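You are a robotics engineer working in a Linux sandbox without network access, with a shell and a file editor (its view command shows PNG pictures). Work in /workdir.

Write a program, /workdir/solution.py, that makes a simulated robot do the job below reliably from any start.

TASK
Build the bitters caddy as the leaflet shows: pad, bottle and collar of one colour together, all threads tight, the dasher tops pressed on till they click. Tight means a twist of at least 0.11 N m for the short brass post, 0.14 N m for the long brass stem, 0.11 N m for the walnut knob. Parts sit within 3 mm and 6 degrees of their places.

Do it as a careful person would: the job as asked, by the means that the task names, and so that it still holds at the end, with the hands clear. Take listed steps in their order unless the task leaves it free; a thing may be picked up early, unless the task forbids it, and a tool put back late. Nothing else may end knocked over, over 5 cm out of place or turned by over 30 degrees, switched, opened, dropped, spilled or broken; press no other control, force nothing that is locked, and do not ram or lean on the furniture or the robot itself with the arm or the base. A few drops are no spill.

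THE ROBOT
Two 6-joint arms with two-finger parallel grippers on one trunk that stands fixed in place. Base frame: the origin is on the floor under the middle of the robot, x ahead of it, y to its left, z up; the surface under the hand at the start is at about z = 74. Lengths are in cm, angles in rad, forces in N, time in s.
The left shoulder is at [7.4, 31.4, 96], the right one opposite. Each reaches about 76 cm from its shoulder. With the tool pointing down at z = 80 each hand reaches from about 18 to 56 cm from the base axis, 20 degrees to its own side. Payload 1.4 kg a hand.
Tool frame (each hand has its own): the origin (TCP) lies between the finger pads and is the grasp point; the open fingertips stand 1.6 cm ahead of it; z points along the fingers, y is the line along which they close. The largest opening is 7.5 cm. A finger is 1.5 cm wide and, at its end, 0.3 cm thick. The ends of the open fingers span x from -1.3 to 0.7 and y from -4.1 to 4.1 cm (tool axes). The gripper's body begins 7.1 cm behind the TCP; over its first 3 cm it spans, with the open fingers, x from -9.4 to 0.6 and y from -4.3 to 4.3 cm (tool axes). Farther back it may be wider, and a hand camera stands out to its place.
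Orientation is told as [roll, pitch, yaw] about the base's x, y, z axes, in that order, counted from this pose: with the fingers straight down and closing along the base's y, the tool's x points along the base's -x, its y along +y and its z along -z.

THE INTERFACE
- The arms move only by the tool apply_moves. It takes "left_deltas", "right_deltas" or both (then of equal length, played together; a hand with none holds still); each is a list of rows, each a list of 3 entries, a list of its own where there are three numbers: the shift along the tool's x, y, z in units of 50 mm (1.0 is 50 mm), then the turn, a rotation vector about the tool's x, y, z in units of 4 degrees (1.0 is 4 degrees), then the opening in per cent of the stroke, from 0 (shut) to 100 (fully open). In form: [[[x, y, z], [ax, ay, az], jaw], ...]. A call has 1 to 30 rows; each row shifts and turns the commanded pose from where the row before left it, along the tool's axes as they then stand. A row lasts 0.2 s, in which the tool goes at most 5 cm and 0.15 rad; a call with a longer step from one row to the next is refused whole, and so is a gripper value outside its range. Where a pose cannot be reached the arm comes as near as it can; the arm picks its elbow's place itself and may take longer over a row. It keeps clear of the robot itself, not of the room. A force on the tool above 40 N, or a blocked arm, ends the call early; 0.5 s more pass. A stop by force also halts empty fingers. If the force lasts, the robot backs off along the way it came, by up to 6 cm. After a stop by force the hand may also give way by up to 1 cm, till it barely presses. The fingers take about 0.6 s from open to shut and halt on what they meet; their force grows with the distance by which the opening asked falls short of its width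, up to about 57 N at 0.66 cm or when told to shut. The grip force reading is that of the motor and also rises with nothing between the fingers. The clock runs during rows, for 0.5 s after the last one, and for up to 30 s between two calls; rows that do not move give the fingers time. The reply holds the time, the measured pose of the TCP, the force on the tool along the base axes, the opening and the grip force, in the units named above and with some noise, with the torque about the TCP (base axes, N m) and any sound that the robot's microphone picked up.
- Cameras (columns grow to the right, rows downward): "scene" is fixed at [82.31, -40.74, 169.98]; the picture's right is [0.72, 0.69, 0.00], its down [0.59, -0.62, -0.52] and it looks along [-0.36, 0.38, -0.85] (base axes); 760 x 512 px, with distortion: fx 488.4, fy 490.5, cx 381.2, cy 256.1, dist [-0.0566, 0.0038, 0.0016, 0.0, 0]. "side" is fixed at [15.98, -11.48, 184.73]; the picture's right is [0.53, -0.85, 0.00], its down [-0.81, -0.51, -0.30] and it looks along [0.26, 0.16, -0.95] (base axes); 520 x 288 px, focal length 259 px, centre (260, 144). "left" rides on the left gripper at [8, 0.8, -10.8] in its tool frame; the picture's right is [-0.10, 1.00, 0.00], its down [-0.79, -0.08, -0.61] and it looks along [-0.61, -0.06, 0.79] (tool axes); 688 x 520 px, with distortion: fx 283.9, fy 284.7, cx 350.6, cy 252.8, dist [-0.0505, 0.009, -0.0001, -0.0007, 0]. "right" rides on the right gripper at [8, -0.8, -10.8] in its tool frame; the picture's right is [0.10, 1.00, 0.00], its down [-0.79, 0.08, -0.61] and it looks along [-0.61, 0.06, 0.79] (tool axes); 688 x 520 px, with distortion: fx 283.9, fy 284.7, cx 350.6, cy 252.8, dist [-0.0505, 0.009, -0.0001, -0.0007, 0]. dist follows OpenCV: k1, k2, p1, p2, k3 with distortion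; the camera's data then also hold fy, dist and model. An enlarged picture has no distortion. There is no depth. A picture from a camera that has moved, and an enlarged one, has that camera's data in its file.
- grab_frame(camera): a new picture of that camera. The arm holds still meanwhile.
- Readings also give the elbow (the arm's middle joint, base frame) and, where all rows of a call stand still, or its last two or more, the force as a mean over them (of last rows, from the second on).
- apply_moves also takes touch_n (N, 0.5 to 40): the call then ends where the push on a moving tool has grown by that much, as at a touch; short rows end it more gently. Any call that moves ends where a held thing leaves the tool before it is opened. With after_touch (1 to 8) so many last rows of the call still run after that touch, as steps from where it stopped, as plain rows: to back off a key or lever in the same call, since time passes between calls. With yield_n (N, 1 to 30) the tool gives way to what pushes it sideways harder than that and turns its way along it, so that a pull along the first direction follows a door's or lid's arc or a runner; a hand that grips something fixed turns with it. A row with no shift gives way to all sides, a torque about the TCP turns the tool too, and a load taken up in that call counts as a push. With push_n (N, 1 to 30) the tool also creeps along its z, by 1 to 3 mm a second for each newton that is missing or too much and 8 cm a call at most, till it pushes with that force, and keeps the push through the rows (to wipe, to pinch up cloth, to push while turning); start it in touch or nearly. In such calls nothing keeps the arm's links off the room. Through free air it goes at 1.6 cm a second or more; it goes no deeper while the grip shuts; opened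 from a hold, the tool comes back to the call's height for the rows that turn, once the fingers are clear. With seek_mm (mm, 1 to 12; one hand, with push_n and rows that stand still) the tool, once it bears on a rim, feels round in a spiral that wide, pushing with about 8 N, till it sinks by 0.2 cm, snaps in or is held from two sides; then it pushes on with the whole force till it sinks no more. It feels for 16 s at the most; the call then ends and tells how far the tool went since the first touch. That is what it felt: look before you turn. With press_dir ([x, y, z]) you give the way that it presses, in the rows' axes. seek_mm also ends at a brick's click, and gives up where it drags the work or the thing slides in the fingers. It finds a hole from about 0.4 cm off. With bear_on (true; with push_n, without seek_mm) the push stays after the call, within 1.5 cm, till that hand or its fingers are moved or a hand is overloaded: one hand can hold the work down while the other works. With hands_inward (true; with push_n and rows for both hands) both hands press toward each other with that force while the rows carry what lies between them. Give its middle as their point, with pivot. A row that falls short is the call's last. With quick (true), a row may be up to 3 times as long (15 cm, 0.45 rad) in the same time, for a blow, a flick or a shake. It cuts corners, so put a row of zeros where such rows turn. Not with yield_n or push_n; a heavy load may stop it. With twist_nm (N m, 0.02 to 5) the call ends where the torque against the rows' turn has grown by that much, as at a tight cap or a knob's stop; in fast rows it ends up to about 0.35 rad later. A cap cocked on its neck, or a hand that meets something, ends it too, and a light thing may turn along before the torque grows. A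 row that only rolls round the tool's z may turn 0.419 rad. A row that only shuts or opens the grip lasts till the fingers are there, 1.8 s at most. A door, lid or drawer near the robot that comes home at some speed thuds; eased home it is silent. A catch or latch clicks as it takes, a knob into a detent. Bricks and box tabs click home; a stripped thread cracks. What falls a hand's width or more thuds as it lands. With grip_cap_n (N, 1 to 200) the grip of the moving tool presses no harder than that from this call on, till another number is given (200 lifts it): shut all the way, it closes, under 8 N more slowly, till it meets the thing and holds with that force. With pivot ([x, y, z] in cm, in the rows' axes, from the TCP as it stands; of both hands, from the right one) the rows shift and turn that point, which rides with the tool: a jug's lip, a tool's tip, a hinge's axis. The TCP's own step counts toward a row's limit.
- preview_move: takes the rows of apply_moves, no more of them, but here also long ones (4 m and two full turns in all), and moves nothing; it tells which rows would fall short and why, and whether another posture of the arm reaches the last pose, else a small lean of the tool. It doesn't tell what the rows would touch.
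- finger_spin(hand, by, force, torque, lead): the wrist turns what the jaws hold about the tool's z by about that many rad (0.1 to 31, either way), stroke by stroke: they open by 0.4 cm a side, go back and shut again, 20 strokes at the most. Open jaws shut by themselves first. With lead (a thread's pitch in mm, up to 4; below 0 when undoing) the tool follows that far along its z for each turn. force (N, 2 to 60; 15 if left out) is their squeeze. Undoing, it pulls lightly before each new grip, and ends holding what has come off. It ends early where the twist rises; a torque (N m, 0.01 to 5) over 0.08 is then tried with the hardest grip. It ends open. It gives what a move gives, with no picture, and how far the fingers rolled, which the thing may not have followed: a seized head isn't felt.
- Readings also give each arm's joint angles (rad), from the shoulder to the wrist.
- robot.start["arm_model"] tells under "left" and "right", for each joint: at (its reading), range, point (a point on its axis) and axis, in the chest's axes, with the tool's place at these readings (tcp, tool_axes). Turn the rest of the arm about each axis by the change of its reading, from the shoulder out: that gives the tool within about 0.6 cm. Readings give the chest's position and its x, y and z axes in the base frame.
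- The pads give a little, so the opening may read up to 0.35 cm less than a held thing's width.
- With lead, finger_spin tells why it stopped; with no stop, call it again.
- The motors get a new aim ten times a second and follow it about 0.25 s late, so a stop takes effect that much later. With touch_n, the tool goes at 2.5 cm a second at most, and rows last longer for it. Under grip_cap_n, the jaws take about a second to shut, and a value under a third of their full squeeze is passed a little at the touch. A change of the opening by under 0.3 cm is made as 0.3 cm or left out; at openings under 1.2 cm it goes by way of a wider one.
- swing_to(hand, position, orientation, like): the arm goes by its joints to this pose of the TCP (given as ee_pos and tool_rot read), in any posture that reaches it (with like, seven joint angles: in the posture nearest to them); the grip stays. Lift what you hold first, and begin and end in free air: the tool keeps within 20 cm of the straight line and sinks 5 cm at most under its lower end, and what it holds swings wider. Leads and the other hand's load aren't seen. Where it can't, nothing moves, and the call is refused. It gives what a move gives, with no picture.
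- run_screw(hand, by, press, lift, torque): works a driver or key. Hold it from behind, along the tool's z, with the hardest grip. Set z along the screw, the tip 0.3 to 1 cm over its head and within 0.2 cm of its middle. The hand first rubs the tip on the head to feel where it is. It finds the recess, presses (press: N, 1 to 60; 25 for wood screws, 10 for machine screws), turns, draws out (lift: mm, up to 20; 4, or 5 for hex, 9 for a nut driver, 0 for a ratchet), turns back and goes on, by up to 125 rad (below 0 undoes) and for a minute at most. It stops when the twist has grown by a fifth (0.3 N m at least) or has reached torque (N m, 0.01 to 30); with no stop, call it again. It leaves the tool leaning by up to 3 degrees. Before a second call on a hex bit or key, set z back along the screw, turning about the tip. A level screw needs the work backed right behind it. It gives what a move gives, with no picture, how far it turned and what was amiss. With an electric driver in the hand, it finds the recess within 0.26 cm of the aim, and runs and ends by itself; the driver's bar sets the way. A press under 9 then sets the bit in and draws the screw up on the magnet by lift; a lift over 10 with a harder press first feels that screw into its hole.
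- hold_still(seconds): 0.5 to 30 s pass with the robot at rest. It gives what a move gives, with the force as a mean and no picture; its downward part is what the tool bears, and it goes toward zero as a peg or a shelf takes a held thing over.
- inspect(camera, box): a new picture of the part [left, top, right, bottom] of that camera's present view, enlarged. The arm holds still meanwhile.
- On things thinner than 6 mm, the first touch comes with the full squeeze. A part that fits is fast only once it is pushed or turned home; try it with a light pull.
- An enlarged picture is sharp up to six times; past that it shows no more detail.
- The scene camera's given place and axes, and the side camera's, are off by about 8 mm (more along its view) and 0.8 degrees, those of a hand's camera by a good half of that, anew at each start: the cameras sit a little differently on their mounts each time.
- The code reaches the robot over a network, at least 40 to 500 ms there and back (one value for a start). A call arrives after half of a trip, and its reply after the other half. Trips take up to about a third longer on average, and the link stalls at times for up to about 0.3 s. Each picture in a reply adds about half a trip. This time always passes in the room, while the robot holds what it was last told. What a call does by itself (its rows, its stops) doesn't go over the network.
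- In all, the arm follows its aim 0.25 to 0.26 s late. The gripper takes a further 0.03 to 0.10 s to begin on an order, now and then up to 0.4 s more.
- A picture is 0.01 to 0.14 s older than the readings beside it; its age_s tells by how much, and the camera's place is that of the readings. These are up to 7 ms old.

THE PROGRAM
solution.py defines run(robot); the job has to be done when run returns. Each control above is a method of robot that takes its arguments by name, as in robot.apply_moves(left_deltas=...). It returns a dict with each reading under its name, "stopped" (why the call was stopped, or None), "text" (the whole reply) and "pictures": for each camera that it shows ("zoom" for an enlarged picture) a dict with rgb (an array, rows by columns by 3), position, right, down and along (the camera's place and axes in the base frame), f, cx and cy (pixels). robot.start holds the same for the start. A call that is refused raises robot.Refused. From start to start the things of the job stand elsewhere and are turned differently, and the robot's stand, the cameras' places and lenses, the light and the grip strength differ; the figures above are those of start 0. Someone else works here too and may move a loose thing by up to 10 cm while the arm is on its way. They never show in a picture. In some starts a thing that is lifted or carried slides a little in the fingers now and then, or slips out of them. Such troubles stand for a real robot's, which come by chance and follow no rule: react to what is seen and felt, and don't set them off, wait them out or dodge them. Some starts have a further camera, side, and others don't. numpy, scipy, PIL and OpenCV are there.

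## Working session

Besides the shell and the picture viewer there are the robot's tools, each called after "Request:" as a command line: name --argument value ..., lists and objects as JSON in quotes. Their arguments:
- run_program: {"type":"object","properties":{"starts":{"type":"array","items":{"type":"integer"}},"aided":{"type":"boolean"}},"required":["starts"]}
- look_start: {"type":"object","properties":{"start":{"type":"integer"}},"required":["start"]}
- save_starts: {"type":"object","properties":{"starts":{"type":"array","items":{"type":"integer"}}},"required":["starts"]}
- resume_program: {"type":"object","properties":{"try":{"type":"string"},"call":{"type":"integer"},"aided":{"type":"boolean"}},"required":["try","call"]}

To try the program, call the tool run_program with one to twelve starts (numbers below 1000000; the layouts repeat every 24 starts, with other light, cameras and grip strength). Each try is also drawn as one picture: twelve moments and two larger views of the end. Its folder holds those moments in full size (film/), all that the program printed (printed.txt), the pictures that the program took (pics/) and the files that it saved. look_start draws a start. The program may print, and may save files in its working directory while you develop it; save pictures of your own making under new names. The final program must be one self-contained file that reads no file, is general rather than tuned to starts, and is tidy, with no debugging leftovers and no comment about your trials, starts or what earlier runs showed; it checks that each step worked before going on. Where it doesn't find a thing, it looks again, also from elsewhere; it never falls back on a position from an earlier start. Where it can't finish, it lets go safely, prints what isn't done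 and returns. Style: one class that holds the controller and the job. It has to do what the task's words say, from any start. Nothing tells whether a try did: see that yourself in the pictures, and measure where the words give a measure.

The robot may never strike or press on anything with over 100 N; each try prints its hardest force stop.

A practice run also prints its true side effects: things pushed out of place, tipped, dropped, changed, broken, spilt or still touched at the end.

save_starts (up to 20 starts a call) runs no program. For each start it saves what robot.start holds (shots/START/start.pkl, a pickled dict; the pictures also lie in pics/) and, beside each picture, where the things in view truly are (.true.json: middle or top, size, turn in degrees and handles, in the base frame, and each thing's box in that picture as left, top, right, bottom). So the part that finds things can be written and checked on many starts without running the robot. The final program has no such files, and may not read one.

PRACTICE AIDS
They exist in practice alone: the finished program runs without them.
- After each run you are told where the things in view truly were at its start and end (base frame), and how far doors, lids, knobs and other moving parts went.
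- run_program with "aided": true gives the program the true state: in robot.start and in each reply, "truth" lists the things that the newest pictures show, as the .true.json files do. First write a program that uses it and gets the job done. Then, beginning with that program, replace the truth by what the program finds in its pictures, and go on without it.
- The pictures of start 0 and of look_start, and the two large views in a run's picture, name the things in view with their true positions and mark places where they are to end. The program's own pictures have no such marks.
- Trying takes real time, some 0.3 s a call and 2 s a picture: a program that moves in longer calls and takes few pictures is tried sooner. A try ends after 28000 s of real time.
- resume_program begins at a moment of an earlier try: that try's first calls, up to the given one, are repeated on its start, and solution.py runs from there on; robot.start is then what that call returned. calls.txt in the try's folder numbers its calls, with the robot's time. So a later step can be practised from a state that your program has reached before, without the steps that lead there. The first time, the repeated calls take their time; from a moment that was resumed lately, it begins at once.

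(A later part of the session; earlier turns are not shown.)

```bash
cd /workdir; cat src/10_geometry.py src/20_models.py src/30_arm.py
```

```text
"""Builds the bitters caddy with two soft arms, guided by their hand cameras.

Lengths are in cm, angles in rad, and a pose is a 4 x 4 matrix. Every part is a solid model whose
edges are fitted to the pictures. The same models tell what hides what, and what would touch what.
"""
import itertools
from functools import lru_cache
from types import SimpleNamespace as Record

import cv2
import numpy as np
from numpy.linalg import inv, norm
from scipy.optimize import least_squares
from scipy.spatial import ConvexHull
from scipy.spatial.transform import Rotation

X, Y, Z = np.eye(3)
FINGERS_DOWN = np.diag([-1.0, 1.0, -1.0, 1.0])


def pose(at=(0, 0, 0), turn=(0, 0, 0)):
    """The pose, or poses, with this origin and rotation vector."""
    at, turn = np.broadcast_arrays(np.array(at, float), np.array(turn, float))
    result = np.tile(np.eye(4), at.shape[:-1] + (1, 1))
    result[..., :3, 3] = at
    result[..., :3, :3] = Rotation.from_rotvec(turn.reshape(-1, 3).copy()).as_matrix().reshape(at.shape + (3,))
    return result


def spin(axis, angles):
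    return pose(turn=np.multiply.outer(angles, axis))


def moved(frame, points):
    return np.asarray(points, float) @ frame[..., :3, :3].swapaxes(-1, -2) + frame[..., None, :3, 3]


def difference(start, end):
    """Shift and rotation vector, along the outer axes, that lead from one pose to another."""
    turn = end[..., :3, :3] @ start[..., :3, :3].swapaxes(-1, -2)
    shift = end[..., :3, 3] - start[..., :3, 3]
    return np.concatenate([shift, Rotation.from_matrix(turn.reshape(-1, 3, 3)).as_rotvec().reshape(shift.shape)], -1)


def stepped(start, steps):
    """The poses that these differences lead to."""
    return pose(start[:3, 3] + steps[..., :3], steps[..., 3:]) @ pose(-start[:3, 3]) @ start


def grid(*axes):
    return np.array(list(itertools.product(*axes)), float)


def lathe(*profile, at=(0, 0), sides=48):
    """Corners of a convex round piece, from its (radius, height) pairs."""
    angles = np.arange(sides) * 2 * np.pi / sides
    return np.array([(at[0] + r * np.cos(a), at[1] + r * np.sin(a), z) for r, z in profile for a in angles])


def along_edges(starts, ends, count):
    """Evenly spread points on a set of edges, and the edges' directions there."""
    lengths = norm(ends - starts, axis=1)
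    total = np.cumsum(lengths)
    marks = (np.arange(count) + 0.5) * total[-1] / count
    which = np.searchsorted(total, marks)
    ways = (ends - starts)[which] / lengths[which, None]
    return ends[which] - ways * (total[which] - marks)[:, None], ways


def solid(pieces, holes=()):
    """A model made of convex pieces less convex holes, each given by its corners."""
    planes, edges = [], []
    for number, corners in enumerate([*pieces, *holes]):
        hull = ConvexHull(corners)
        planes.append(np.unique(hull.equations.round(6), axis=0))
        face, corner = np.nonzero(hull.neighbors > np.arange(len(hull.neighbors))[:, None])
        found = np.stack([corners[hull.simplices[face, corner - 1]], corners[hull.simplices[face, corner - 2]],
                          hull.equations[face, :3], hull.equations[hull.neighbors[face, corner], :3]], 1)
        flatness = (found[:, 2] * found[:, 3]).sum(1)
        edges.append(found[flatness < (0.99999 if number < len(pieces) else 0.8)])
    skin = np.vstack(edges[:len(pieces)])
    cloud = np.vstack([along_edges(skin[:, 0], skin[:, 1], 233)[0], *(p[::1 + len(p) // 24] for p in pieces)])
    middle = (cloud.min(0) + cloud.max(0)) / 2
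    return Record(pieces=planes[:len(pieces)], holes=planes[len(pieces):], edges=np.vstack(edges), cloud=cloud,
                  middle=middle, radius=norm(cloud - middle, axis=1).max(), height=cloud[:, 2].max())


def on_its_side(shape):
    """The pose of a round shape that lies with its middle over the origin and its top along x."""
    return pose(shape.cloud[:, 0].max() * Z, Y * np.pi / 2) @ pose(-shape.middle)


def lies(frame):
    return frame[2, 2] < 0.6


def hidden(shape, points, eye):
    """Which points the shape hides from the eye, all in the shape's own frame."""
    def inside(planes, margin):
        depth = points @ planes[:, :3].T + planes[:, 3] + margin
        rate = (eye - points) @ planes[:, :3].T + 1e-12
        return (np.where(rate < 0, -depth / rate, 0).max(1).clip(0), np.where(rate > 0, -depth / rate, 1).min(1))

    gaps = [inside(planes, -0.02) for planes in shape.holes]
    result = np.zeros(len(points), bool)
    for planes in shape.pieces:
        enter, leave = inside(planes, 0.015)
        blocked = enter < leave
        for begin, end in gaps:
            blocked &= (begin > enter) | (end < leave)
        result |= blocked
    return result


def outside(shape, points):
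    """About how far the points lie outside the shape, leaving its holes out of account."""
    return np.min([(points @ planes[:, :3].T + planes[:, 3]).max(-1) for planes in shape.pieces], 0)


def project(shot, points):
    local = (points - shot.pose[:3, 3]) @ shot.pose[:3, :3]
    return local[..., :2] / local[..., 2:].clip(0.1) * shot.focus + shot.centre


def in_view(shot, points, covers):
    """Which points lie within the picture with nothing before them."""
    pixels = project(shot, points)
    seen = ((pixels > 4) & (pixels < np.array(shot.image.shape[1::-1]) - 5)).all(1)
    for cover in covers:
        local = moved(inv(cover.pose), np.vstack([points, shot.pose[:3, 3]]))
        rays = (local[:-1] - local[-1]) / norm(local[:-1] - local[-1], axis=1, keepdims=True)
        near = seen & (norm(np.cross(rays, cover.shape.middle - local[-1]), axis=1) < cover.shape.radius)
        if near.any():
            seen[near] = ~hidden(cover.shape, local[:-1][near], local[-1])
    return seen


def peaks(scores, places, apart):
    """The indices of the highest scores whose places lie apart, best first."""
    left = np.ones(len(scores), bool)
    while left.any():
        best = np.where(left, scores, -np.inf).argmax()
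        left &= norm(places - places[best], axis=1) > apart
        yield best


def sample(image, pixels):
    pixels = np.asarray(pixels, np.float32).reshape(len(pixels), -1, 2)
    return cv2.remap(image, pixels, None, cv2.INTER_LINEAR, borderMode=cv2.BORDER_CONSTANT)


def kinematics(chain, joints):
    """The tool's pose and Jacobian for one or many sets of joint angles."""
    angles = (np.asarray(joints) - chain.rest)[..., None, None]
    links = np.eye(4) + np.sin(angles) * chain.twists + (1 - np.cos(angles)) * (chain.twists @ chain.twists)
    frames = list(itertools.accumulate(np.moveaxis(links, -3, 0), np.matmul, initial=chain.foot))
    tool = frames[-1] @ chain.tool
    lines = np.stack(frames[1:], -3)[..., :3, :] @ chain.lines
    sweep = np.cross(lines[..., 0], tool[..., None, :3, 3] - lines[..., 1])
    return tool, np.concatenate([sweep, lines[..., 0]], -1).swapaxes(-1, -2)


def joints_for(chain, tools, joints, limits=(-9, 9)):
    """Joint angles for one or many tool poses, found from a guess, and whether they get there."""
    scale = np.array([1, 1, 1, 15, 15, 15])
    for _ in range(25):
        now, jacobian = kinematics(chain, joints)
        miss, jacobian = difference(now, tools) * scale, jacobian * scale[:, None]
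        if abs(miss).max() < 1e-4:
            break
        step = np.linalg.solve(jacobian.swapaxes(-1, -2) @ jacobian + 0.3 * np.eye(6),
                               jacobian.swapaxes(-1, -2) @ miss[..., None])[..., 0]
        joints = np.clip(joints + step / np.maximum(1, abs(step).max(-1, keepdims=True) / 0.4), *limits)
    return joints, norm(miss, axis=-1) < 0.02


def aimed(point, heading, lean, spot):
    """Tool poses that bring a spot of the tool to a point, leaning outward along a heading."""
    return pose(point) @ spin(Z, heading) @ spin(-Y, lean) @ FINGERS_DOWN @ pose(-np.asarray(spot))


TABLE, TRAY = 74.0, 74.5
WORK = np.array([31.0, 1.0])  # where the base is built on
LOOKOUTS = [(30, -22), (44, -22), (58, -22), (58, -42), (44, -42), (30, -40),
            (30, 28), (44, 28), (57, 28), (57, 49), (44, 49), (30, 47)]
POCKETS = {"blue": (-4.1, 4.1), "green": (4.1, 4.1), "red": (4.1, -4.1), "orange": (-4.1, -4.1)}
HUES = {"blue": (220, 25, 0.4), "green": (135, 35, 0.27), "red": (347, 17, 0.43), "orange": (24, 12, 0.6),
        "brass": (45, 15, 0.35)}
SHAPES = {
    "base": solid([grid([-7.5, 7.5], [-7.5, 7.5], [0.25, 2]), lathe((0.4, 2), (0.4, 2.62), (0.3, 2.8))],
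                  [lathe((1.89, 1.22), (2.07, 2), at=at) for at in POCKETS.values()]),
    "plate": solid([grid([-7, 7], [-7, 7], [0, 0.4]), lathe((1.18, 0.4), (1.18, 1.8))],
                   [lathe((0.44, 0), (0.44, 1.8))] + [lathe((2.13, 0), (2.13, 0.4), at=at) for at in POCKETS.values()]),
    "post": solid([lathe((0.94, 0), (0.94, 3.6)), lathe((0.4, 3.6), (0.4, 6.02), (0.3, 6.2))]),
    "stem": solid([lathe((0.95, 0), (0.95, 7)), lathe((0.4, 7), (0.4, 7.62), (0.3, 7.8))]),
    "knob": solid([lathe((1.6, 0), *((0.9 + 0.7 * np.cos(a), 1.9 + 0.7 * np.sin(a))
                                     for a in np.linspace(0, np.pi / 2, 7)))]),
    "bottle": solid([lathe((1.99, 0), (1.99, 6.8), (1.3, 8.4)), lathe((0.9, 8.4), (0.9, 10.8))],
                    [lathe((0.54, 8.5), (0.54, 10.8))]),
    "collar": solid([lathe((1.64, 0), (1.64, 1.1))], [lathe((1.06, 0), (1.06, 1.1))]),
    "dasher": solid([lathe((1.25, 0), (1.25, 1.18)), lathe((1.25, 1.18), (1.25, 1.49), (0.4, 1.9)),
                     lathe((0.4, 1.9), (0.25, 3))]),
}
# For each kind of part: the height on its axis where it is held, its width there, and the squeeze in N; how far above
# its seat it is lined up, meets its host, and rests once slipped on; and the share of its edges that pictures show.
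KINDS = {kind: Record(**dict(zip(("hold", "width", "squeeze", "hovers", "meets", "rests", "clear"), values)))
         for kind, values in {"plate": (1.25, 2.36, 60, 8, 2.6, 0, 0.85),
                              "bottle": (9.6, 1.8, 50, 2.8, 0.78, 0, 0.55),
                              "stem": (5.6, 1.9, 45, 3, 0.8, 0.37, 0.8),
                              "collar": (0.8, 3.28, 25, 4.8, 2.6, 0, 0.75),
                              "knob": (1.1, 3.2, 30, 4.2, 0.8, 0.75, 0.95),
                              "post": (2.6, 1.87, 35, 3, 0.8, 0.37, 0.75),
                              "dasher": (0.95, 2.5, 200, 3.6, 1.18, 0.3, 0.7)}.items()}
# For each thread: the twist in N m that counts as tight, and a squeeze at which the fingers slip soon after it.
THREADS = {"post": (0.11, 200), "stem": (0.14, 200), "knob": (0.11, 30)}
STEEPEST, ASKEW = 0.7, -0.84  # the hand's greatest lean over the table, and its lean against a part to be stood up
PITCH = 0.125
TRUNK = Record(pose=np.eye(4), shape=solid([grid([-15, 16], [-45, 45], [82, 87.5])] + [
    lathe((5.5, 87), (5.5, 106), at=(7.4, y), sides=12) for y in (31.4, -31.4)]))  # a shelf and two shoulders
RIMS = Record(pose=np.eye(4), shape=solid([grid([37, 70], [-70, 70], [TABLE, TABLE + 1.5])]))  # where trays may be
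PAD = np.array([0.05, 0, 1.1])  # the spot between the fingertips that holds things


@lru_cache(maxsize=None)
def hand_shape(width, tips_only=False):
    """The gripper in its tool frame, at this opening."""
    def level(z, thick):
        return grid([0.65, max(-0.465 - 0.92 * (1.6 - z), -7.5)], [width / 2, width / 2 + thick], [z])

    def pair(*levels):
        return [np.vstack(levels) * [1, side, 1] for side in (1, -1)]

    if tips_only:
        return solid(pair(level(1.6, 0.27), level(0.2, 0.522)))
    fingers = pair(level(1.6, 0.27), level(-1.1, 0.755)) + pair(level(-1.1, 0.755), level(-4, 2), level(-7.1, 2.5))
    body = np.vstack([grid([0.65], [-4.3, 4.3], [-7.1, -26]), grid([-9.7], [-4.3, 4.3], [-5.3, -26])])
    camera = np.vstack([grid([6.5, 10], [-2.5, 2.5], [-9.2, -13.5]), grid([0], [-1.5, 1.5], [-13, -16])])
    shape = solid([*fingers, body, camera])
    shape.without_camera = Record(pieces=shape.pieces[:-1], holes=[], middle=shape.middle, radius=shape.radius)
    return shape


JOINTS = [0, 1, 3, 4, 5, 6]
PLAY = np.array([5, 12, 12, 9, 4, 7]) * 1e-3          # how far friction lets each joint lag behind its aim
SHAKE = np.array([3, 13, -10, 5, 7, 7]) * 1e-3        # a to and fro of the aims that just overcomes that friction
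STIFFNESS = np.array([80, 80, 80, 25, 10, 10]) * 100  # N cm per rad
STROKE = 7.5


class CaddyBuilder:
    """The arms' controller, their sight, and the job."""

    def __init__(self, robot):
        self.robot, self.reply = robot, robot.start
        self.left, self.right = self.arms = self.new_arm("left", 1), self.new_arm("right", -1)
        self.parts = []
        self.stands = 0  # how often the base has been moved
        self.base = self.new_part("base", None, None, (0, 0, 0))
        self.base.on = self.base.done = True
        self.chance, self.whim = np.random.default_rng(0), 0  # after a setback, other ways get their chance
        self.new_part("post", "brass", self.base, (0, 0, 2))
        bottles = [self.new_part("bottle", colour, self.base, (*at, 1.22)) for colour, at in POCKETS.items()]
        plate = self.new_part("plate", None, self.base, (0, 0, 5.6))
        stem = self.new_part("stem", "brass", plate, (0, 0, 1.8))
        for bottle in bottles:
            self.new_part("collar", bottle.colour, bottle, (0, 0, 8.2))
        for bottle in bottles:
            self.new_part("dasher", None, bottle, (0, 0, 9.6))
        self.new_part("knob", None, stem, (0, 0, 7))

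    def new_part(self, kind, colour, host, seat):
        """Adds a part, in the leaflet's order. Its pose is None while it isn't known where it is."""
        place = (host.place if host else np.eye(4)) @ pose(seat)
        self.parts.append(Record(kind=kind, colour=colour, name=f"{colour or ''} {kind}".strip(), shape=SHAPES[kind],
                                 host=host, seat=pose(seat), place=place, pose=None, last_seen=WORK, missed=[],
                                 on=False, done=False))
        return self.parts[-1]

    # ---- Arms ----

    def new_arm(self, name, side):
        start = self.robot.start
        model = {key: np.array(value, float) for key, value in start["arm_model"][name].items()}
        axes = model["axis"][JOINTS] / norm(model["axis"][JOINTS], axis=1, keepdims=True)
        points = model["point"][JOINTS]
        twists = np.zeros((6, 4, 4))
        twists[:, :3, :3] = np.cross(np.eye(3), axes[:, None])
        twists[:, :3, 3] = np.cross(points, axes)
        read = Record(rest=model["at"][JOINTS], twists=twists, foot=pose(start["chest position"]),
                      lines=np.stack([np.c_[axes, np.zeros(6)], np.c_[points, np.ones(6)]], -1),
                      tool=pose(model["tcp"], Rotation.from_matrix(model["tool_axes"].T).as_rotvec()))
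        limits = model["range"][JOINTS].T + [[0.08], [-0.08]]
        limits[0, 2] = 0.6  # the elbow stays bent
        picture = start["pictures"][name]
        arm = Record(name=name, side=side, read=read, true=read, limits=limits, lens=dict(picture, rgb=None),
                     size=picture["rgb"].shape[1::-1], shoulder=points[0] + start["chest position"],
                     command=self.read_pose(name), joints=read.rest, goal=read.rest, play=np.zeros(6),
                     bias=np.zeros(6), opening=STROKE, width=STROKE, held=None, adrift=False, views=[])
        arm.mount = arm.read_mount = arm.finger_mount = inv(arm.command) @ self.camera_pose(picture)
        return arm

    def read_pose(self, name):
        turn = Rotation.from_euler("xyz", self.reply[name + "_tool_rot"]).as_rotvec()
        return pose(self.reply[name + "_ee_pos"], turn) @ FINGERS_DOWN

    def note(self, reply):
        self.reply = reply
        for arm in self.arms:
            guess = np.array(reply[arm.name + "_joint angles"])[JOINTS]
            arm.joints = joints_for(arm.read, self.read_pose(arm.name), guess)[0]
            arm.width = reply[arm.name + "_grip_width"]

    @staticmethod
    def tool(arm):
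        """Where the tool truly is, as far as the calibration tells."""
        return kinematics(arm.true, arm.joints)[0]

    def reach(self, arm, tools, guess=None):
        if guess is None:
            way = tools[..., :2, 3] - arm.shoulder[:2]
            guess = np.tile([0, 0.5, 1.5, 0.9, np.pi / 2, 0], way.shape[:-1] + (1,))
            guess[..., 0] = np.arctan2(way[..., 1], way[..., 0]) * arm.read.lines[0, 2, 0]
        return joints_for(arm.true, tools, guess, arm.limits)

    def send(self, arm, aims):
        """Leads the commanded pose through these joint angles, one row each."""
        tools = [arm.command]
        for tool in kinematics(arm.read, np.array(aims))[0]:
            step = difference(tools[-1], tool)
            steps = np.linspace(0, step, 2 + int(max(norm(step[:3]) / 4.9, norm(step[3:]) / 0.145)))[1:]
            tools.extend(stepped(tools[-1], steps))
        del tools[0]
        for first in range(0, len(tools), 30):
            ends = tools[first:first + 30]
            steps = difference(np.eye(4), inv([arm.command, *ends[:-1]]) @ np.array(ends))
            rows = [[list(step[:3] / 5), list(step[3:] / np.radians(4)), 100 * arm.opening / STROKE]
                    for step in steps.round(7)]
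            arm.command = ends[-1]
            self.play(arm, rows)

    def play(self, arm, rows, **options):
        self.note(self.robot.apply_moves(**{arm.name + "_deltas": rows}, **options))
        heard = self.reply["text"].partition("heard:")[2].partition("\n")[0]
        if arm.held and arm.held.kind == "dasher" and ("snap" in heard or "click" in heard):
            arm.held.on = True
        if self.reply["stopped"] or "out of reach" in self.reply["text"]:
            arm.command, arm.goal, arm.adrift = self.read_pose(arm.name), arm.joints, True
            raise RuntimeError(self.reply["stopped"] or "the arm can't go that way")

    def follow(self, arm, path, force=(0, 0, 0), shake=None):
        """Moves along joint angles, aiming ahead by the friction's lag and by the force wanted (one, or one a row).

        With a shake, given for the first and last row, the aims go to and fro so that no joint sticks.
        """
        pushes = np.broadcast_to(force, (len(path), 3))[:, None] @ kinematics(arm.true, np.array(path))[1][:, :3]
        aims = []
        for number, (goal, push) in enumerate(zip(path, pushes[:, 0] / STIFFNESS)):
            arm.play = np.clip(arm.play + 6 * (goal - arm.goal), -PLAY, PLAY) * (shake is None)
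            ahead = arm.play if shake is None else SHAKE * np.interp(number + 1, [0, len(path)], shake) * (-1) ** number
            arm.goal = goal
            aims.append(goal + ahead + arm.bias + push)
        self.send(arm, aims)

    @staticmethod
    def eased(arm, corners, speed):
        """Rows of joint angles through the corners, with a soft start and end."""
        dense = np.vstack([np.linspace(a, b, 9)[:-1] for a, b in zip(corners, corners[1:])] + [corners[-1]])
        tools = kinematics(arm.read, dense)[0]
        steps = difference(tools[:-1], tools[1:])
        efforts = np.max([norm(steps[:, :3], axis=1) / 4.2, norm(steps[:, 3:], axis=1) / 0.125,
                          abs(np.diff(dense, axis=0)).max(1) / 0.16], 0)
        marks = np.r_[0, np.cumsum(efforts + 1e-9)]
        count = int(1.5 * marks[-1] / speed) + 2
        times = np.arange(1, count + 1) / count
        return np.array([np.interp((3 - 2 * times) * times ** 2 * marks[-1], marks, joint) for joint in dense.T]).T

    def line(self, arm, tool, speed=0.4, **options):
        """Moves the tool straight to a pose."""
        start = kinematics(arm.true, arm.goal)[0]
        tools = stepped(start, np.linspace(0, difference(start, tool), 7))
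        corners = self.reach(arm, tools, np.tile(arm.goal, (7, 1)))[0]
        self.follow(arm, self.eased(arm, corners, speed), **options)

    def settle(self, arm, tolerance=0.25):
        """Lets the arm come to rest on its goal in free air, and learns how far it sags there."""
        misses = []
        for number in range(8):
            self.follow(arm, [arm.goal] * 14, shake=(3.2, 0))
            arm.bias = arm.bias + (arm.goal - arm.joints) / (1.4 + 0.6 * number)
            misses.append(norm(difference(self.tool(arm), kinematics(arm.true, arm.goal)[0])[:3] * [1, 1, 0.7]))
            if misses[-1] < tolerance * 1.12 ** number:
                break
            if number > 1 and min(misses[-3:]) > 0.6:
                arm.goal, arm.bias, arm.adrift = arm.joints, np.zeros(6), True
                raise RuntimeError("something is in the hand's way")
        self.misses = misses

    def anchor(self, arm):
        """Sets the commanded pose anew, in free air, since grips and stops shift it by an unknown amount."""
        arm.command, arm.goal, arm.bias, arm.adrift = self.read_pose(arm.name), arm.joints, np.zeros(6), False
        at, turn, joints = (self.reply[arm.name + key] for key in ("_ee_pos", "_tool_rot", "_joint angles"))
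        self.note(self.robot.swing_to(hand=arm.name, position=at, orientation=turn, like=joints))

    def grip(self, arm, opening, force=200):
        arm.adrift |= arm.opening == 0
        arm.opening = min(opening, STROKE)
        self.play(arm, [[[0, 0, 0], [0, 0, 0], 100 * arm.opening / STROKE]] * 2, grip_cap_n=force)

    def clearance(self, shape, frames, things, floor=TRAY):
        """For each of the shape's poses, about its distance from the things and the floor."""
        clouds = moved(frames, shape.cloud)
        least = np.minimum(clouds[..., 2].min(1) - floor, 3)
        for thing in things:
            near = norm(clouds - moved(thing.pose, [thing.shape.middle]), axis=2).min(1) < thing.shape.radius + 6
            if near.any():
                least[near] = np.min([least[near], outside(thing.shape, moved(inv(thing.pose), clouds[near])).min(1),
                                      outside(shape, moved(inv(frames[near]) @ thing.pose, thing.shape.cloud)).min(1)], 0)
        return least

    def other(self, arm):
        return self.right if arm is self.left else self.left

    def obstacles(self, arm, *ignored):
        """All that stands about, with the other hand and its load."""
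        other = self.other(arm)
        if other.held:
            other.held.pose = self.tool(other) @ other.grasp
        hand = Record(shape=hand_shape(round(other.width * 2) / 2), pose=self.tool(other))
        return [hand, TRUNK, *self.known(arm.held, *ignored)]

    def rate(self, arm, tools, opening, things, floor=TRAY):
        """Joint angles for each tool pose, and a cost: high for strain or little room, infinite where it can't be."""
        joints, reached = self.reach(arm, tools)
        costs = np.full(len(tools), np.inf)
        if reached.any():
            room = self.clearance(hand_shape(opening), tools[reached], things, floor)
            spare = np.minimum(joints - arm.limits[0], arm.limits[1] - joints)
            strain = (8 * (abs(joints[:, 2] - 1.7) - 0.65).clip(0) ** 2 + 3 * (abs(joints[:, 3]) - 1.2).clip(0) ** 2
                      + 0.5 * (joints[:, 4] - np.pi / 2) ** 2 + 0.1 * joints[:, 5] ** 2
                      + 30 * ((0.15 - spare).clip(0) ** 2).sum(1))
            costs[reached] = strain[reached] + 4 * (0.7 - room).clip(0) ** 2 + np.where(room < 0, np.inf, 0)
        return joints, costs + self.whim * self.chance.random(len(tools))

    @staticmethod
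    def cheapest(costs, trouble):
        if not np.isfinite(costs).any():
            raise RuntimeError(trouble)
        return costs.argmin()

    def travel(self, arm, goal):
        """Goes to these joint angles by the lowest arch that keeps hand and load clear."""
        if arm.adrift:
            self.anchor(arm)
        things = self.obstacles(arm)
        ways = []
        for rise, fall in sorted(grid(*[[0, 0.1, 0.22, 0.4]] * 2).tolist(), key=sum):
            raised = np.clip([arm.goal, goal] + np.outer([rise, fall], [0, -1, 0, 1, 0, 0]), *arm.limits)
            path = self.eased(arm, [arm.goal, *raised, goal], 1)
            tools = kinematics(arm.true, np.vstack([arm.goal, self.eased(arm, [arm.goal, *raised, goal], 0.6)]))[0]
            room = self.clearance(hand_shape(round(arm.width * 2) / 2), tools, things)
            if arm.held:
                room = np.minimum(room, self.clearance(arm.held.shape, tools @ arm.grasp, things))
            wanted = np.minimum(2, np.min([room[end] + 0.3 * norm(tools[:, :3, 3] - tools[end, :3, 3], axis=1)
                                           for end in (0, -1)], 0) - 0.1)
            ways.append(((room - wanted).min(), path))
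            if ways[-1][0] >= 0:
                break
        self.follow(arm, max(ways, key=lambda way: way[0])[1])

    def go(self, arm, tool):
        for guess in (None, arm.goal):
            joints, reached = self.reach(arm, tool, guess)
            if reached:
                return self.travel(arm, joints)
        raise RuntimeError("the hand can't get there")

    def park(self, arm):
        joints = self.reach(arm, aimed([24, 42 * arm.side, 99], 0.6 * arm.side, 0, Z))[0]
        if abs(joints - arm.goal).max() > 0.15:
            self.travel(arm, joints)
```

```bash
cd /workdir; cat src/40_sight.py src/50_setup.py
```

```text
    # ---- Sight ----

    @staticmethod
    def camera_pose(picture):
        axes = np.column_stack([picture["right"], picture["down"], picture["along"]])
        return pose(picture["position"], Rotation.from_matrix(axes).as_rotvec())

    def look(self, arm, points, margin):
        """An enlarged picture of these points, with a margin in cm, from the hand's camera."""
        lens = Record(pose=self.tool(arm) @ arm.mount, focus=arm.lens["f"], centre=[arm.lens["cx"], arm.lens["cy"]])
        pixels = project(lens, points)
        border = margin * lens.focus / norm(points.mean(0) - lens.pose[:3, 3])
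        half = np.array(arm.size) * np.clip(((np.ptp(pixels, axis=0) / 2 + border) / arm.size).max(), 1 / 12, 0.5)
        middle = np.clip((pixels.min(0) + pixels.max(0)) / 2, half, arm.size - half)
        box = np.r_[middle - half, middle + half].round().astype(int).tolist()
        picture = self.robot.inspect(camera=arm.name, box=box)["pictures"]["zoom"]
        arm.joints = joints_for(arm.read, self.camera_pose(picture) @ inv(arm.read_mount), arm.joints)[0]
        return Record(pose=self.tool(arm) @ arm.mount, focus=picture["f"], rgb=picture["rgb"], arm=arm,
                      centre=np.array([picture["cx"], picture["cy"]]) - 0.5, fields={},
                      image=cv2.GaussianBlur(picture["rgb"].astype(np.float32), (0, 0), 0.8),
                      hand=Record(shape=hand_shape(round(arm.width, 1)).without_camera, pose=self.tool(arm)))

    @staticmethod
    def tinted(shot, colour, richness=1.0):
        """One where the picture has this colour (or everywhere, for no colour), and zero elsewhere."""
        if colour is None:
            return np.ones(shot.image.shape[:2], np.float32)
        hue, spread, saturation = HUES[colour]
        hsv = cv2.cvtColor(shot.image / 255, cv2.COLOR_RGB2HSV)
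        return np.float32((abs((hsv[..., 0] - hue + 180) % 360 - 180) < spread)
                          & (hsv[..., 1] > richness * saturation) & (hsv[..., 2] > 0.1))

    def outline(self, shot, shape, frame, count, covers=()):
        """Points on the edges of a shape, or a group, that the picture should show, their pixels and normals."""
        if hasattr(shape, "members"):
            group = [Record(shape=part.shape, pose=frame @ part.place) for part in shape.members]
            return [np.vstack(column) for column in zip(*(
                self.outline(shot, one.shape, one.pose, int(count * min(one.shape.radius / 8, 1)),
                             [other for other in [*covers, *group] if other is not one]) for one in group))]
        eye = moved(inv(frame), [shot.pose[:3, 3]])[0]
        starts, ends, one, other = shape.edges.transpose(1, 0, 2)
        facing = ((eye - starts) * one).sum(1) > 0, ((eye - starts) * other).sum(1) > 0
        shown = (facing[0] != facing[1]) | ((one * other).sum(1) < 0.93) & (facing[0] | (len(shape.holes) > 0))
        points, ways = along_edges(starts[shown], ends[shown], count)
        seen = ~hidden(shape, points, eye)
        points, ways = moved(frame, points[seen]), ways[seen] @ frame[:3, :3].T
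        pixels, seen = project(shot, points), in_view(shot, points, covers)
        normals = (project(shot, points + 0.01 * ways) - pixels)[:, ::-1] * [1, -1]
        return points[seen], pixels[seen], normals[seen] / norm(normals[seen], axis=1, keepdims=True)

    def scan(self, shot, shape, frame, shifts, step, covers=()):
        """How well the shape's outline matches the picture's edges at each of these shifts."""
        points, _, normals = self.outline(shot, shape, frame, 200, covers)
        if len(points) < 20:
            return np.zeros(len(shifts))
        blur = max(1, round(0.6 * step * shot.focus / norm(frame[:3, 3] - shot.pose[:3, 3])))
        if blur not in shot.fields:
            smooth = cv2.GaussianBlur(shot.image, (0, 0), blur)
            slopes = (cv2.Scharr(smooth, -1, 1, 0) + 1j * cv2.Scharr(smooth, -1, 0, 1)) * blur / 32
            field = (slopes ** 2).sum(2) / ((abs(slopes) ** 2).sum(2) + 30)
            shot.fields[blur] = np.dstack([field.real, field.imag]).astype(np.float32)
        doubled = (normals @ [1, 1j]) ** 2
        found = sample(shot.fields[blur], project(shot, points + shifts[:, None]))
        return (found[..., 0] @ doubled.real + found[..., 1] @ doubled.imag) / len(points)

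    @staticmethod
    def edge_offsets(shot, pixels, normals, reach):
        """How far along each normal the likeliest edge lies, and how clear it is."""
        steps = np.arange(-reach - 1, reach + 1.01, 0.5)
        lines, sideways = pixels[:, None] + steps[:, None] * normals[:, None], (normals[:, ::-1] * [1, -1])[:, None]
        levels = np.mean([sample(shot.image, lines + side * sideways) for side in (-3, -1.5, 0, 1.5, 3)], 0)
        slopes = norm(levels[:, 2:] - levels[:, :-2], axis=2)
        before, here, after, steps = slopes[:, :-2], slopes[:, 1:-1], slopes[:, 2:], steps[2:-2]
        clear = here ** 2 / (here ** 2 + 25) * (here >= before) * (here >= after)
        best = np.arange(len(pixels)), (clear * here ** 0.3 * np.exp(-0.8 * (steps / reach) ** 2)).argmax(1)
        fine = 0.25 * (before - after)[best] / np.minimum((before - 2 * here + after)[best], -1e-6)
        return steps[best[1]] + fine.clip(-0.25, 0.25), clear[best]

    def fit(self, shot, shape, frame, doubt, covers=(), about=None, start=None, reaches=(6, 4, 2.5, 1.5)):
        """The pose at which the shape's edges lie on the picture's, and the share of them that do.

        The frame is the pose expected, and doubt its six spreads, along the axes of the frame "about".
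        """
        about = pose(frame[:3, 3]) if about is None else about
        change = np.zeros(6) if start is None else difference(np.eye(4), inv(about) @ start @ inv(frame) @ about)
        firmness = np.diag(np.array(doubt, float) ** -2)
        for reach in reaches:
            now = about @ pose(change[:3], change[3:]) @ inv(about) @ frame
            points, pixels, normals = self.outline(shot, shape, now, 500, covers)
            if len(points) < 25:
                return frame, 0
            offsets, clear = self.edge_offsets(shot, pixels, normals, reach)
            nudged = change + 1e-4 * np.eye(6)
            nudged = moved(about @ pose(nudged[:, :3], nudged[:, 3:]) @ inv(about) @ frame @ inv(now), points)
            slopes = ((project(shot, nudged) - pixels) * normals).sum(2) / 1e-4
            step = np.zeros(6)
            for softness in np.geomspace(reach, max(0.4, reach / 5), 6):
                weighted = slopes * 0.5 * clear / (1 + ((offsets - step @ slopes) / softness) ** 2)
                step = np.linalg.solve(weighted @ slopes.T + firmness, weighted @ offsets - firmness @ change)
            change += step
        share = np.mean((abs(offsets - step @ slopes) < 0.9) * clear)
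        return about @ pose(change[:3], change[3:]) @ inv(about) @ frame, share

    def locate(self, shot, shape, frame, span, doubt, covers=(), about=None, plane=None):
        """Like fit, after a search up to span away: across the view, or along the two axes of a plane."""
        step = max(span / 25, 2.5 * norm(frame[:3, 3] - shot.pose[:3, 3]) / shot.focus)
        shifts = grid(*[np.arange(-span, span + step / 2, step)] * 2) @ (shot.pose[:3, :2].T if plane is None else plane)
        scores = self.scan(shot, shape, frame, shifts, step, covers) * (1 - 0.1 * (norm(shifts, axis=1) / span) ** 2)
        return max((self.fit(shot, shape, frame, doubt, covers, about, pose(shifts[best]) @ frame)
                    for best in itertools.islice(peaks(scores, shifts, 2.5 * step), 3)), key=lambda found: found[1])

    def known(self, *ignored):
        return [part for part in self.parts if part.pose is not None and all(part is not one for one in ignored)]

    def compare(self, shot, part, frame, span, doubt):
        """How surely the picture shows the part near a pose (about 1 if plainly), and the pose that it shows."""
        covers = [shot.hand, *self.known(part)]
        frame, share = self.locate(shot, part.shape, frame, span, doubt, covers,
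                                   pose(moved(frame, [part.shape.middle])[0]), np.eye(3)[:2])
        core = moved(frame, part.shape.cloud * [0.8, 0.8, 1])
        core = np.vstack([core[:1], core[in_view(shot, core, covers)]])
        filled = sample(cv2.dilate(self.tinted(shot, part.colour), np.ones((7, 7))), project(shot, core)).mean()
        needed = 0.3 if part.colour != "brass" else 0.9 if lies(frame) else 0.01 if part.on else 0.5
        return share / KINDS[part.kind].clear * min(1, (filled + 0.01) / needed), frame

    def sight_caddy(self, shot, span=0.7, turns=(0,)):
        """Corrects the pose of all that is built so far, as one thing, and tells whether the picture shows it."""
        caddy = Record(members=[part for part in self.parts if part.done])
        covers, plane = [shot.hand, *self.known(*caddy.members)], np.eye(3)[:2]
        doubt, about = [span, span, 0.25, 0.01, 0.01, 0.05], pose(self.base.pose[:3, 3] + 5 * Z)
        seen, share = self.fit(shot, caddy, self.base.pose, doubt, covers, about, reaches=(9, 6, 4, 2.5, 1.5))
        for turn in turns:
            if share < 0.55:
                found = self.locate(shot, caddy, self.base.pose @ spin(Z, turn), span, doubt, covers, about, plane)
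                seen, share = max((seen, share), found, key=lambda one: one[1])
        self._sure = share
        if share > 0.3:
            shift = seen @ inv(self.base.pose)
            for part in self.known():
                part.pose = seen @ part.place if part.done else shift @ part.pose if part.on else part.pose
        return share > 0.3

    def view(self, arm, point, distance, turn=0.0, lean=0.0, lowest=TRAY + 4):
        """Takes the camera to see a point clear of the fingers, as near to this turn and lean as can be."""
        extras = grid(np.arange(8) * 0.12, [0, 0.3, 0.6], [0, 0.12, 0.24])
        spots = arm.mount[:3, 3] + np.outer(distance * (1 - extras[:, 2]), [-0.27, 0, 0.963])
        tools = aimed(point, self.bearing(arm, point) + turn * (1 - extras[:, 1]), lean + extras[:, 0], spots)
        joints, costs = self.rate(arm, tools, STROKE, self.obstacles(arm), lowest)
        costs += extras @ [3, 3, 6]
        if np.isfinite(costs.min()):
            self.travel(arm, joints[costs.argmin()])
        return np.isfinite(costs.min())

    @staticmethod
    def bearing(arm, point):
        return np.arctan2(point[1] - arm.shoulder[1], point[0] - arm.shoulder[0])

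    # ---- Calibration ----

    def sight_fingers(self, arm):
        """Finds where the camera sits on the hand from the fingertips in its picture."""
        tips = hand_shape(round(arm.width, 2), True)
        shot = self.look(arm, moved(self.tool(arm), tips.cloud), 1.3)
        seen, share = max((self.locate(shot, tips, pose(shot.pose[:3, 2] * depth) @ shot.hand.pose, 1.3,
                                       [0.5] * 3 + [0.004] * 3) for depth in np.arange(-1, 1.1, 0.4)),
                          key=lambda found: found[1])
        if share > 0.3:
            arm.mount = arm.finger_mount = inv(seen) @ shot.pose
        return share > 0.3

    def pads_in(self, shot):
        """The base's rough pose from its blue, green and red pads, or None."""
        colours = list(POCKETS)[:3]
        pads = np.array([(*POCKETS[colour], 1.4) for colour in colours])
        corners = (pads - pads.mean(0)) @ [1, 1j, 0]
        spots = {colour: [] for colour in colours}
        for colour, richness in itertools.product(colours, (1, 0.6)):
            mask = self.tinted(shot, colour, richness).astype(np.uint8)
            _, _, stats, middles = cv2.connectedComponentsWithStats(mask)
            spots[colour] += [middles[n] for n in np.argsort(-stats[:, 4])[:7] if n and stats[n, 4] > 60]
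        least, rough, chosen = 1, None, None
        for pixels in itertools.product(*spots.values()):
            rays = np.c_[(pixels - shot.centre) / shot.focus, np.ones(3)] @ shot.pose[:3, :3].T
            flat = (shot.pose[:3, 3] + rays * (TABLE + 1.4 - shot.pose[2, 3]) / rays[:, 2:]) @ [1, 1j, 0]
            ratios = (flat - flat.mean()) / corners
            misfit = ratios.std() / 0.25 + abs(abs(ratios.mean()) - 1) / 0.6
            if misfit < least:
                middle = flat.mean() - ratios.mean() * (pads.mean(0) @ [1, 1j, 0])
                least, chosen = misfit, pixels
                rough = pose([middle.real, middle.imag, TABLE], Z * np.angle(ratios.mean()))
        if rough is None:
            return None
        change = least_squares(lambda x: np.append(project(shot, moved(rough @ pose(x[:3], x[3:]), pads)) - chosen,
                                                   x[3:5] * 40), np.zeros(6)).x
        return rough @ pose(change[:3], change[3:])

    def sight_base(self, arm, point, distance, turn, lean, margin, lowest=TRAY + 6):
        """Looks for the empty base near a point, and keeps the view for the calibration."""
        if not self.view(arm, point, distance, turn, lean, lowest):
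            return False
        shot = self.look(arm, point + grid([-7, 7], [-7, 7], [0]), margin)
        rough = self.pads_in(shot)
        if rough is None:
            return False
        seen, share = self.fit(shot, SHAPES["base"], rough, [2] * 3 + [0.1] * 3, [shot.hand],
                               reaches=(14, 9, 6, 4, 2.5, 1.5))
        if share < 0.5:
            return False
        if self.base.pose is None:
            self.base.pose = seen
        elif len(arm.views) > 2 and arm.views[-1][2] == self.stands:
            self.stands += int(norm(difference(seen, self.base.pose) * [1, 1, 0, 0, 0, 15]) > 2)
        arm.views.append((arm.joints, inv(shot.pose) @ seen, self.stands))
        self.calibrate()
        return True

    def calibrate(self):
        """Fits joint offsets, foot and camera of both arms, and the base's stands, to all views of the base."""
        spreads = np.r_[0.02, 0.02, 0.02, 0.06, 0.06, 0.06, 1, 1, 1, 0.008, 0.008, 0.008, 0.06, 0.06, 0.06]

        def model(arm, x):
            chain = Record(**vars(arm.read))
            chain.rest, chain.foot = chain.rest - x[:6], pose(x[6:9]) @ chain.foot
            return chain, pose(x[12:], x[9:12]) @ arm.finger_mount

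        def stand(x):
            flat = x[30:].reshape(-1, 3)
            return pose(flat * [1, 1, 0] + TABLE * Z, flat * Z)

        def misfits(x):
            rows = [x[:30] / np.tile(spreads, 2)]
            for arm, own in zip(self.arms, (x[:15], x[15:30])):
                chain, mount = model(arm, own)
                if arm.views:
                    joints, seen, stands = map(np.array, zip(*arm.views))
                    rows.append(difference(stand(x)[stands], kinematics(chain, joints)[0] @ mount @ seen)
                                / ([0.04] * 3 + [0.003] * 3))
            return np.concatenate(rows, axis=None)

        guess = np.zeros(33 + 3 * self.stands)
        for arm in self.arms:
            for joints, seen, number in arm.views:
                seen = kinematics(arm.true, joints)[0] @ arm.mount @ seen
                guess[30 + 3 * number:33 + 3 * number] = *seen[:2, 3], np.arctan2(seen[1, 0], seen[0, 0])
        for loss, scale in (("linear", 1), ("soft_l1", 2), ("cauchy", 5)):
            result = least_squares(misfits, guess, loss=loss, f_scale=scale, x_scale="jac", max_nfev=25)
            guess = result.x
        for arm, own in zip(self.arms, (guess[:15], guess[15:30])):
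            arm.true, arm.mount = model(arm, own)
        self.base.pose = stand(guess)[-1]
        self._cal = result

    # ---- Getting ready ----

    def find_base(self, arm):
        self.park(self.other(arm))
        if not arm.views:
            for at, opening in (((30, 17), 4), ((30, 17), 6), ((24, 25), 3), ((35, 8), 5)):
                self.go(arm, aimed([at[0], at[1] * arm.side, 93], -0.5 * arm.side, 0, Z))
                self.grip(arm, opening)
                if self.sight_fingers(arm):
                    break
        self.grip(arm, STROKE)
        near = [] if self.base.pose is None else [self.base.pose[:2, 3]]
        for at in [*near, (47, 6), (36, 0), (52, 18), (52, -8), (38, 15), (38, -15), (60, 5)]:
            if any(self.sight_base(arm, np.r_[at, TABLE + 2], 36, turn, 0.15, 20, TABLE + 14) for turn in (0, 0.5)):
                return
        raise RuntimeError("the base isn't to be found")

    def study_base(self, arm, views):
        """Calibrates an arm on the base from these (distance, turn, lean) views."""
        self.park(self.other(arm))
        if not arm.views or arm.views[-1][2] < self.stands:
            self.find_base(arm)
        for distance, turn, lean in views:
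            self.sight_base(arm, self.base.pose[:3, 3] + 2 * Z, distance, turn, lean, 3 if len(arm.views) > 1 else 6)

    def slide_base(self, arm):
        """Pinches the wall between two pockets and slides the base to where both hands can work upright."""
        yaw = np.arctan2(self.base.pose[1, 0], self.base.pose[0, 0])
        target = pose([*WORK, TABLE], Z * (yaw - yaw % (np.pi / 2) + np.pi / 4))
        walls, headings, leans = grid(np.arange(4) * np.pi / 2, [0, np.pi], np.arange(8) * 0.1).T
        holds = spin(Z, walls) @ aimed([-4.1, 0, 1.3], headings, leans, [0.35, 0, 1.6])
        things = self.obstacles(arm, self.base)
        joints, costs = self.rate(arm, pose(3 * Z) @ self.base.pose @ holds, STROKE, things)
        costs += self.rate(arm, target @ holds, STROKE, things)[1] + 1.5 * leans
        best = self.cheapest(costs, "the hand can't get at the base")
        self.travel(arm, joints[best])
        self.settle(arm)
        if not self.sight_caddy(self.look(arm, moved(self.base.pose, self.base.shape.cloud), 1), 1.5):
            return
        self.line(arm, self.base.pose @ holds[best])
        self.grip(arm, 0)
        end = target @ holds[best]
        for _ in range(3):
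            way = difference(self.tool(arm), end)[:3]
            if not 3.5 < arm.width < 4.8 or norm(way) < 1:
                break
            self.line(arm, end, 0.2, force=8 * way / norm(way))
            arm.goal = arm.joints
        self.follow(arm, [arm.goal] * 3)
        if arm.width > 3.5:
            self.base.pose = self.tool(arm) @ inv(holds[best])
        self.stands += 1
        self.grip(arm, STROKE)
        self.line(arm, pose(3 * Z) @ self.tool(arm))

    def prepare(self):
        """Finds the base, brings it near, and calibrates both arms on it."""
        self.find_base(self.left)
        for _ in range(4):
            if norm(self.base.pose[:2, 3] - WORK) < 2.5:
                break
            arm = self.left if self.base.pose[1, 3] > 0 else self.right
            self.study_base(arm, [(28, 0.6, 0.3), (28, -0.6, 0.5)] if len(arm.views) < 3 else [])
            self.slide_base(arm)
            self.find_base(arm)
        views = [(25, 0, 0), (27, 1.3, 0), (27, -1.3, 0), (24, 0, 0.65), (24, 0.7, 0.35), (24, -0.7, 0.35)]
        for arm in self.arms:
            self.study_base(arm, views)
```

```bash
cd /workdir; cat src/55_finding.py src/70_job.py
```

```text
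    # ---- Finding the parts ----

    def likely_places(self, shot, part, lying):
        """The poses at which the part might rest in the picture, likeliest first."""
        shape = part.shape
        rests = spin(Z, np.arange(15 if part.kind == "plate" else 1) * np.pi / 30)
        if lying:
            rests = spin(Z, np.arange(32) * np.pi / 16) @ on_its_side(shape)
        tinted = cv2.blur(self.tinted(shot, part.colour), (41, 41))
        shifts, rows = grid(*[np.arange(-14, 14) / 4] * 2, [0]), [np.zeros((0, 5))]
        for tile in grid(np.arange(21, 70, 7), np.arange(-63, 71, 7), [TRAY - 0.25]):
            kept = shifts[sample(tinted, project(shot, tile + shifts + moved(rests[0], [shape.middle])))[:, 0] > 0.05]
            if len(kept):
                scores = np.array([self.scan(shot, shape, pose(tile) @ rest, kept, 0.25, [shot.hand]) for rest in rests])
                rows.append(np.c_[scores.max(0), scores.argmax(0), tile + kept])
        rows = np.vstack(rows)
        for best in itertools.islice(peaks(rows[:, 0], rows[:, 2:], 1.5), 30):
            yield pose(rows[best, 2:]) @ rests[int(rows[best, 1])]

    def room_for(self, part, frame):
        return self.clearance(part.shape, frame[None], self.known(part), 0)[0] > -0.2

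    def sightings(self, shot, part, lying):
        """How sure it is that the part rests at a pose, with that pose, for the likeliest that no other part takes."""
        def shown(frame):
            return self.room_for(part, frame) * in_view(shot, moved(frame, part.shape.cloud), covers).mean()

        covers = [shot.hand, *self.known(part)]
        places = (frame for frame in self.likely_places(shot, part, lying) if shown(frame) > 0.6)
        for frame in itertools.islice(places, 5):
            sure, frame = self.compare(shot, part, frame, 1.3, [1, 1, 0.3, 0.008, 0.008, 0.1])
            yield sure * min(1, shown(frame) / 0.9), frame

    def recognise(self, shots, part, least, fallen):
        """Gives a missing part the pose that the pictures show best, if they show it well enough."""
        found = [(least, None)]
        for lying, shot in itertools.product((False, True)[:1 + (fallen and part.kind not in ("plate", "collar"))], shots):
            found += self.sightings(shot, part, lying)
            if max(sure for sure, _ in found) > 0.95:
                break
        part.pose = max(found, key=lambda one: one[0])[1]

    def overview(self, at, turn):
        """A list with a wide picture of the table round a place, or an empty one if no hand can take it."""
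        arm = self.left if at[1] > WORK[1] else self.right
        self.park(self.other(arm))
        point = np.r_[at, TRAY + 1]
        if not self.view(arm, point, 36, turn, 0, TRAY + 14):
            return []
        return [self.look(arm, point + grid([-9, 9], [-9, 9], [0]), 4)]

    def survey(self):
        """Looks the table over, and knows the parts by the pictures, the most telling kinds first."""
        shots = [shot for at in LOOKOUTS for shot in self.overview(at, 0)]
        for part in sorted(self.parts[1:], key=lambda part: list(KINDS).index(part.kind)):
            if part.pose is None:
                self.recognise(shots, part, 0.7, part.colour == "brass")

    def find(self, part):
        """Looks for a part from ever more sides, beginning where it was last seen."""
        places = sorted([*LOOKOUTS, (50, 3), (28, -12), (28, 14)], key=lambda at: norm(at - part.last_seen))
        around = part.last_seen + [(0, 0), (0, 9), (0, -9), (8, 0), (-8, 0)]
        for turn, least in ((0, 0.85), (0.7, 0.7), (-0.7, 0.6)):
            shots = []
            for at in [*around.clip([27, -55], [60, 60]), *places]:
                if part.pose is None:
                    shots += self.overview(at, turn)
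                    self.recognise(shots[-1:], part, least, True)
        if part.pose is None:
            raise RuntimeError(f"the {part.name} isn't to be found")

    def find_caddy(self, arm):
        """Looks for what is built so far from further off, in case it has been pushed or turned."""
        for turn in (0, 0.8, -0.8):
            point = self.base.pose[:3, 3] + 4 * Z
            if self.view(arm, point, 38, turn, 0, TABLE + 22):
                shot = self.look(arm, point + grid([-8, 8], [-8, 8], [0]), 10)
                if self.sight_caddy(shot, 11, sorted(np.arange(-7, 8) * 0.1, key=abs)):
                    return
        raise RuntimeError("the caddy isn't to be found")

    @staticmethod
    def lose(part):
        part.last_seen, part.pose, part.on, part.done = part.pose[:2, 3], None, False, False

    # ---- The job ----

    def confirm(self, arm, part):
        """Checks in a picture that a part sits in its place, looking from other sides if it doesn't seem so."""
        seen = False
        for turn in (None, 0, 0.9, -0.9):
            cloud = moved(self.base.pose @ part.place, part.shape.cloud)
            if turn is None or self.view(arm, cloud.mean(0), 28, turn, 0.3, TABLE + 15):
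                shot = self.look(arm, cloud, 4.5)
                if self.sight_caddy(shot) and self.sight(shot, part, 0.8, [0.3, 0.3, 0.15, 0.03, 0.03, 0.03], 0.45):
                    seen, offset = True, inv(self.base.pose @ part.place) @ part.pose
                    self.tell("  confirm", offset)
                    shift = moved(offset, [part.shape.middle])[0] - part.shape.middle
                    if norm(shift[:2]) < 0.3 and shift[2] < 0.3 and offset[2, 2] > np.cos(0.09):
                        part.place = part.place @ spin(Z, np.arctan2(offset[1, 0], offset[0, 0]))
                        return
        if part.kind not in THREADS:
            part.on = False
            if not seen:
                self.lose(part)
        raise RuntimeError(f"the {part.name} isn't in its place")

    def install(self, part):
        """Takes one part through its step of the leaflet, from whatever state it is in."""
        arm = next((arm for arm in self.arms if arm.held is part), None)
        if not part.on:
            arm = arm or self.fetch(part)
            self.mate(arm)
            if part.kind == "dasher":
                self.press(arm)
            part.on = True
        arm = arm or min(self.arms, key=lambda arm: norm(self.tool(arm)[:2, 3] - WORK))
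        if arm.held:
            self.let_go(arm)
        if part.kind in THREADS:
            self.tighten(arm, part)
        if part.kind != "dasher":  # its click has told that it is home
            self.confirm(arm, part)
        part.pose, part.done = self.base.pose @ part.place, True

    def regain(self):
        """After a setback: sees what the hands still hold, and takes them clear."""
        for arm in self.arms:
            part = arm.held
            if part and arm.width < KINDS[part.kind].width - 0.6:
                part.pose, arm.held = self.tool(arm) @ arm.grasp, None
                self.lose(part)
            elif part and part.on:
                self.let_go(arm)
                continue
            if not arm.held and arm.opening == 0:
                self.grip(arm, arm.width + 1.2)
            if self.tool(arm)[2, 3] < TABLE + 21:
                arm.goal = arm.joints
                self.line(arm, pose(5 * Z) @ self.tool(arm), 0.2)

    def persist(self, action, *arguments):
        """Tries an action over and over, now and then from scratch, with empty hands."""
        for attempt in range(10):
            self.whim = 0.15 * np.clip(attempt - 1, 0, 4)
            try:
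                if attempt:
                    self.regain()
                if attempt in (4, 7):
                    self.stand_back()
                return action(*arguments)
            except (RuntimeError, ValueError, self.robot.Refused) as setback:
                print("Setback:", setback)
                self.tell("SETBACK", str(setback))
        raise RuntimeError("too many setbacks")

    def stand_back(self):
        """Puts down whatever a hand still holds, and takes both hands away."""
        for arm in self.arms:
            if arm.held:
                self.set_down(arm, bool(arm.grasp[2, 2] > -0.5))
        for arm in self.arms:
            self.park(arm)

    def build(self):
        try:
            self.persist(self.prepare)
            self.persist(self.survey)
            for part in self.parts[1:]:
                self.persist(self.install, part)
        except RuntimeError as trouble:
            print("Giving up:", trouble)
        try:
            self.persist(self.regain)
            self.persist(self.stand_back)
        except RuntimeError as trouble:
            print("The hands aren't clear:", trouble)
        missing = [part.name for part in self.parts if not part.done]
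        print("Not done: " + ", ".join(missing) if missing else "The caddy is built.")


def run(robot):
    CaddyBuilder(robot).build()
```

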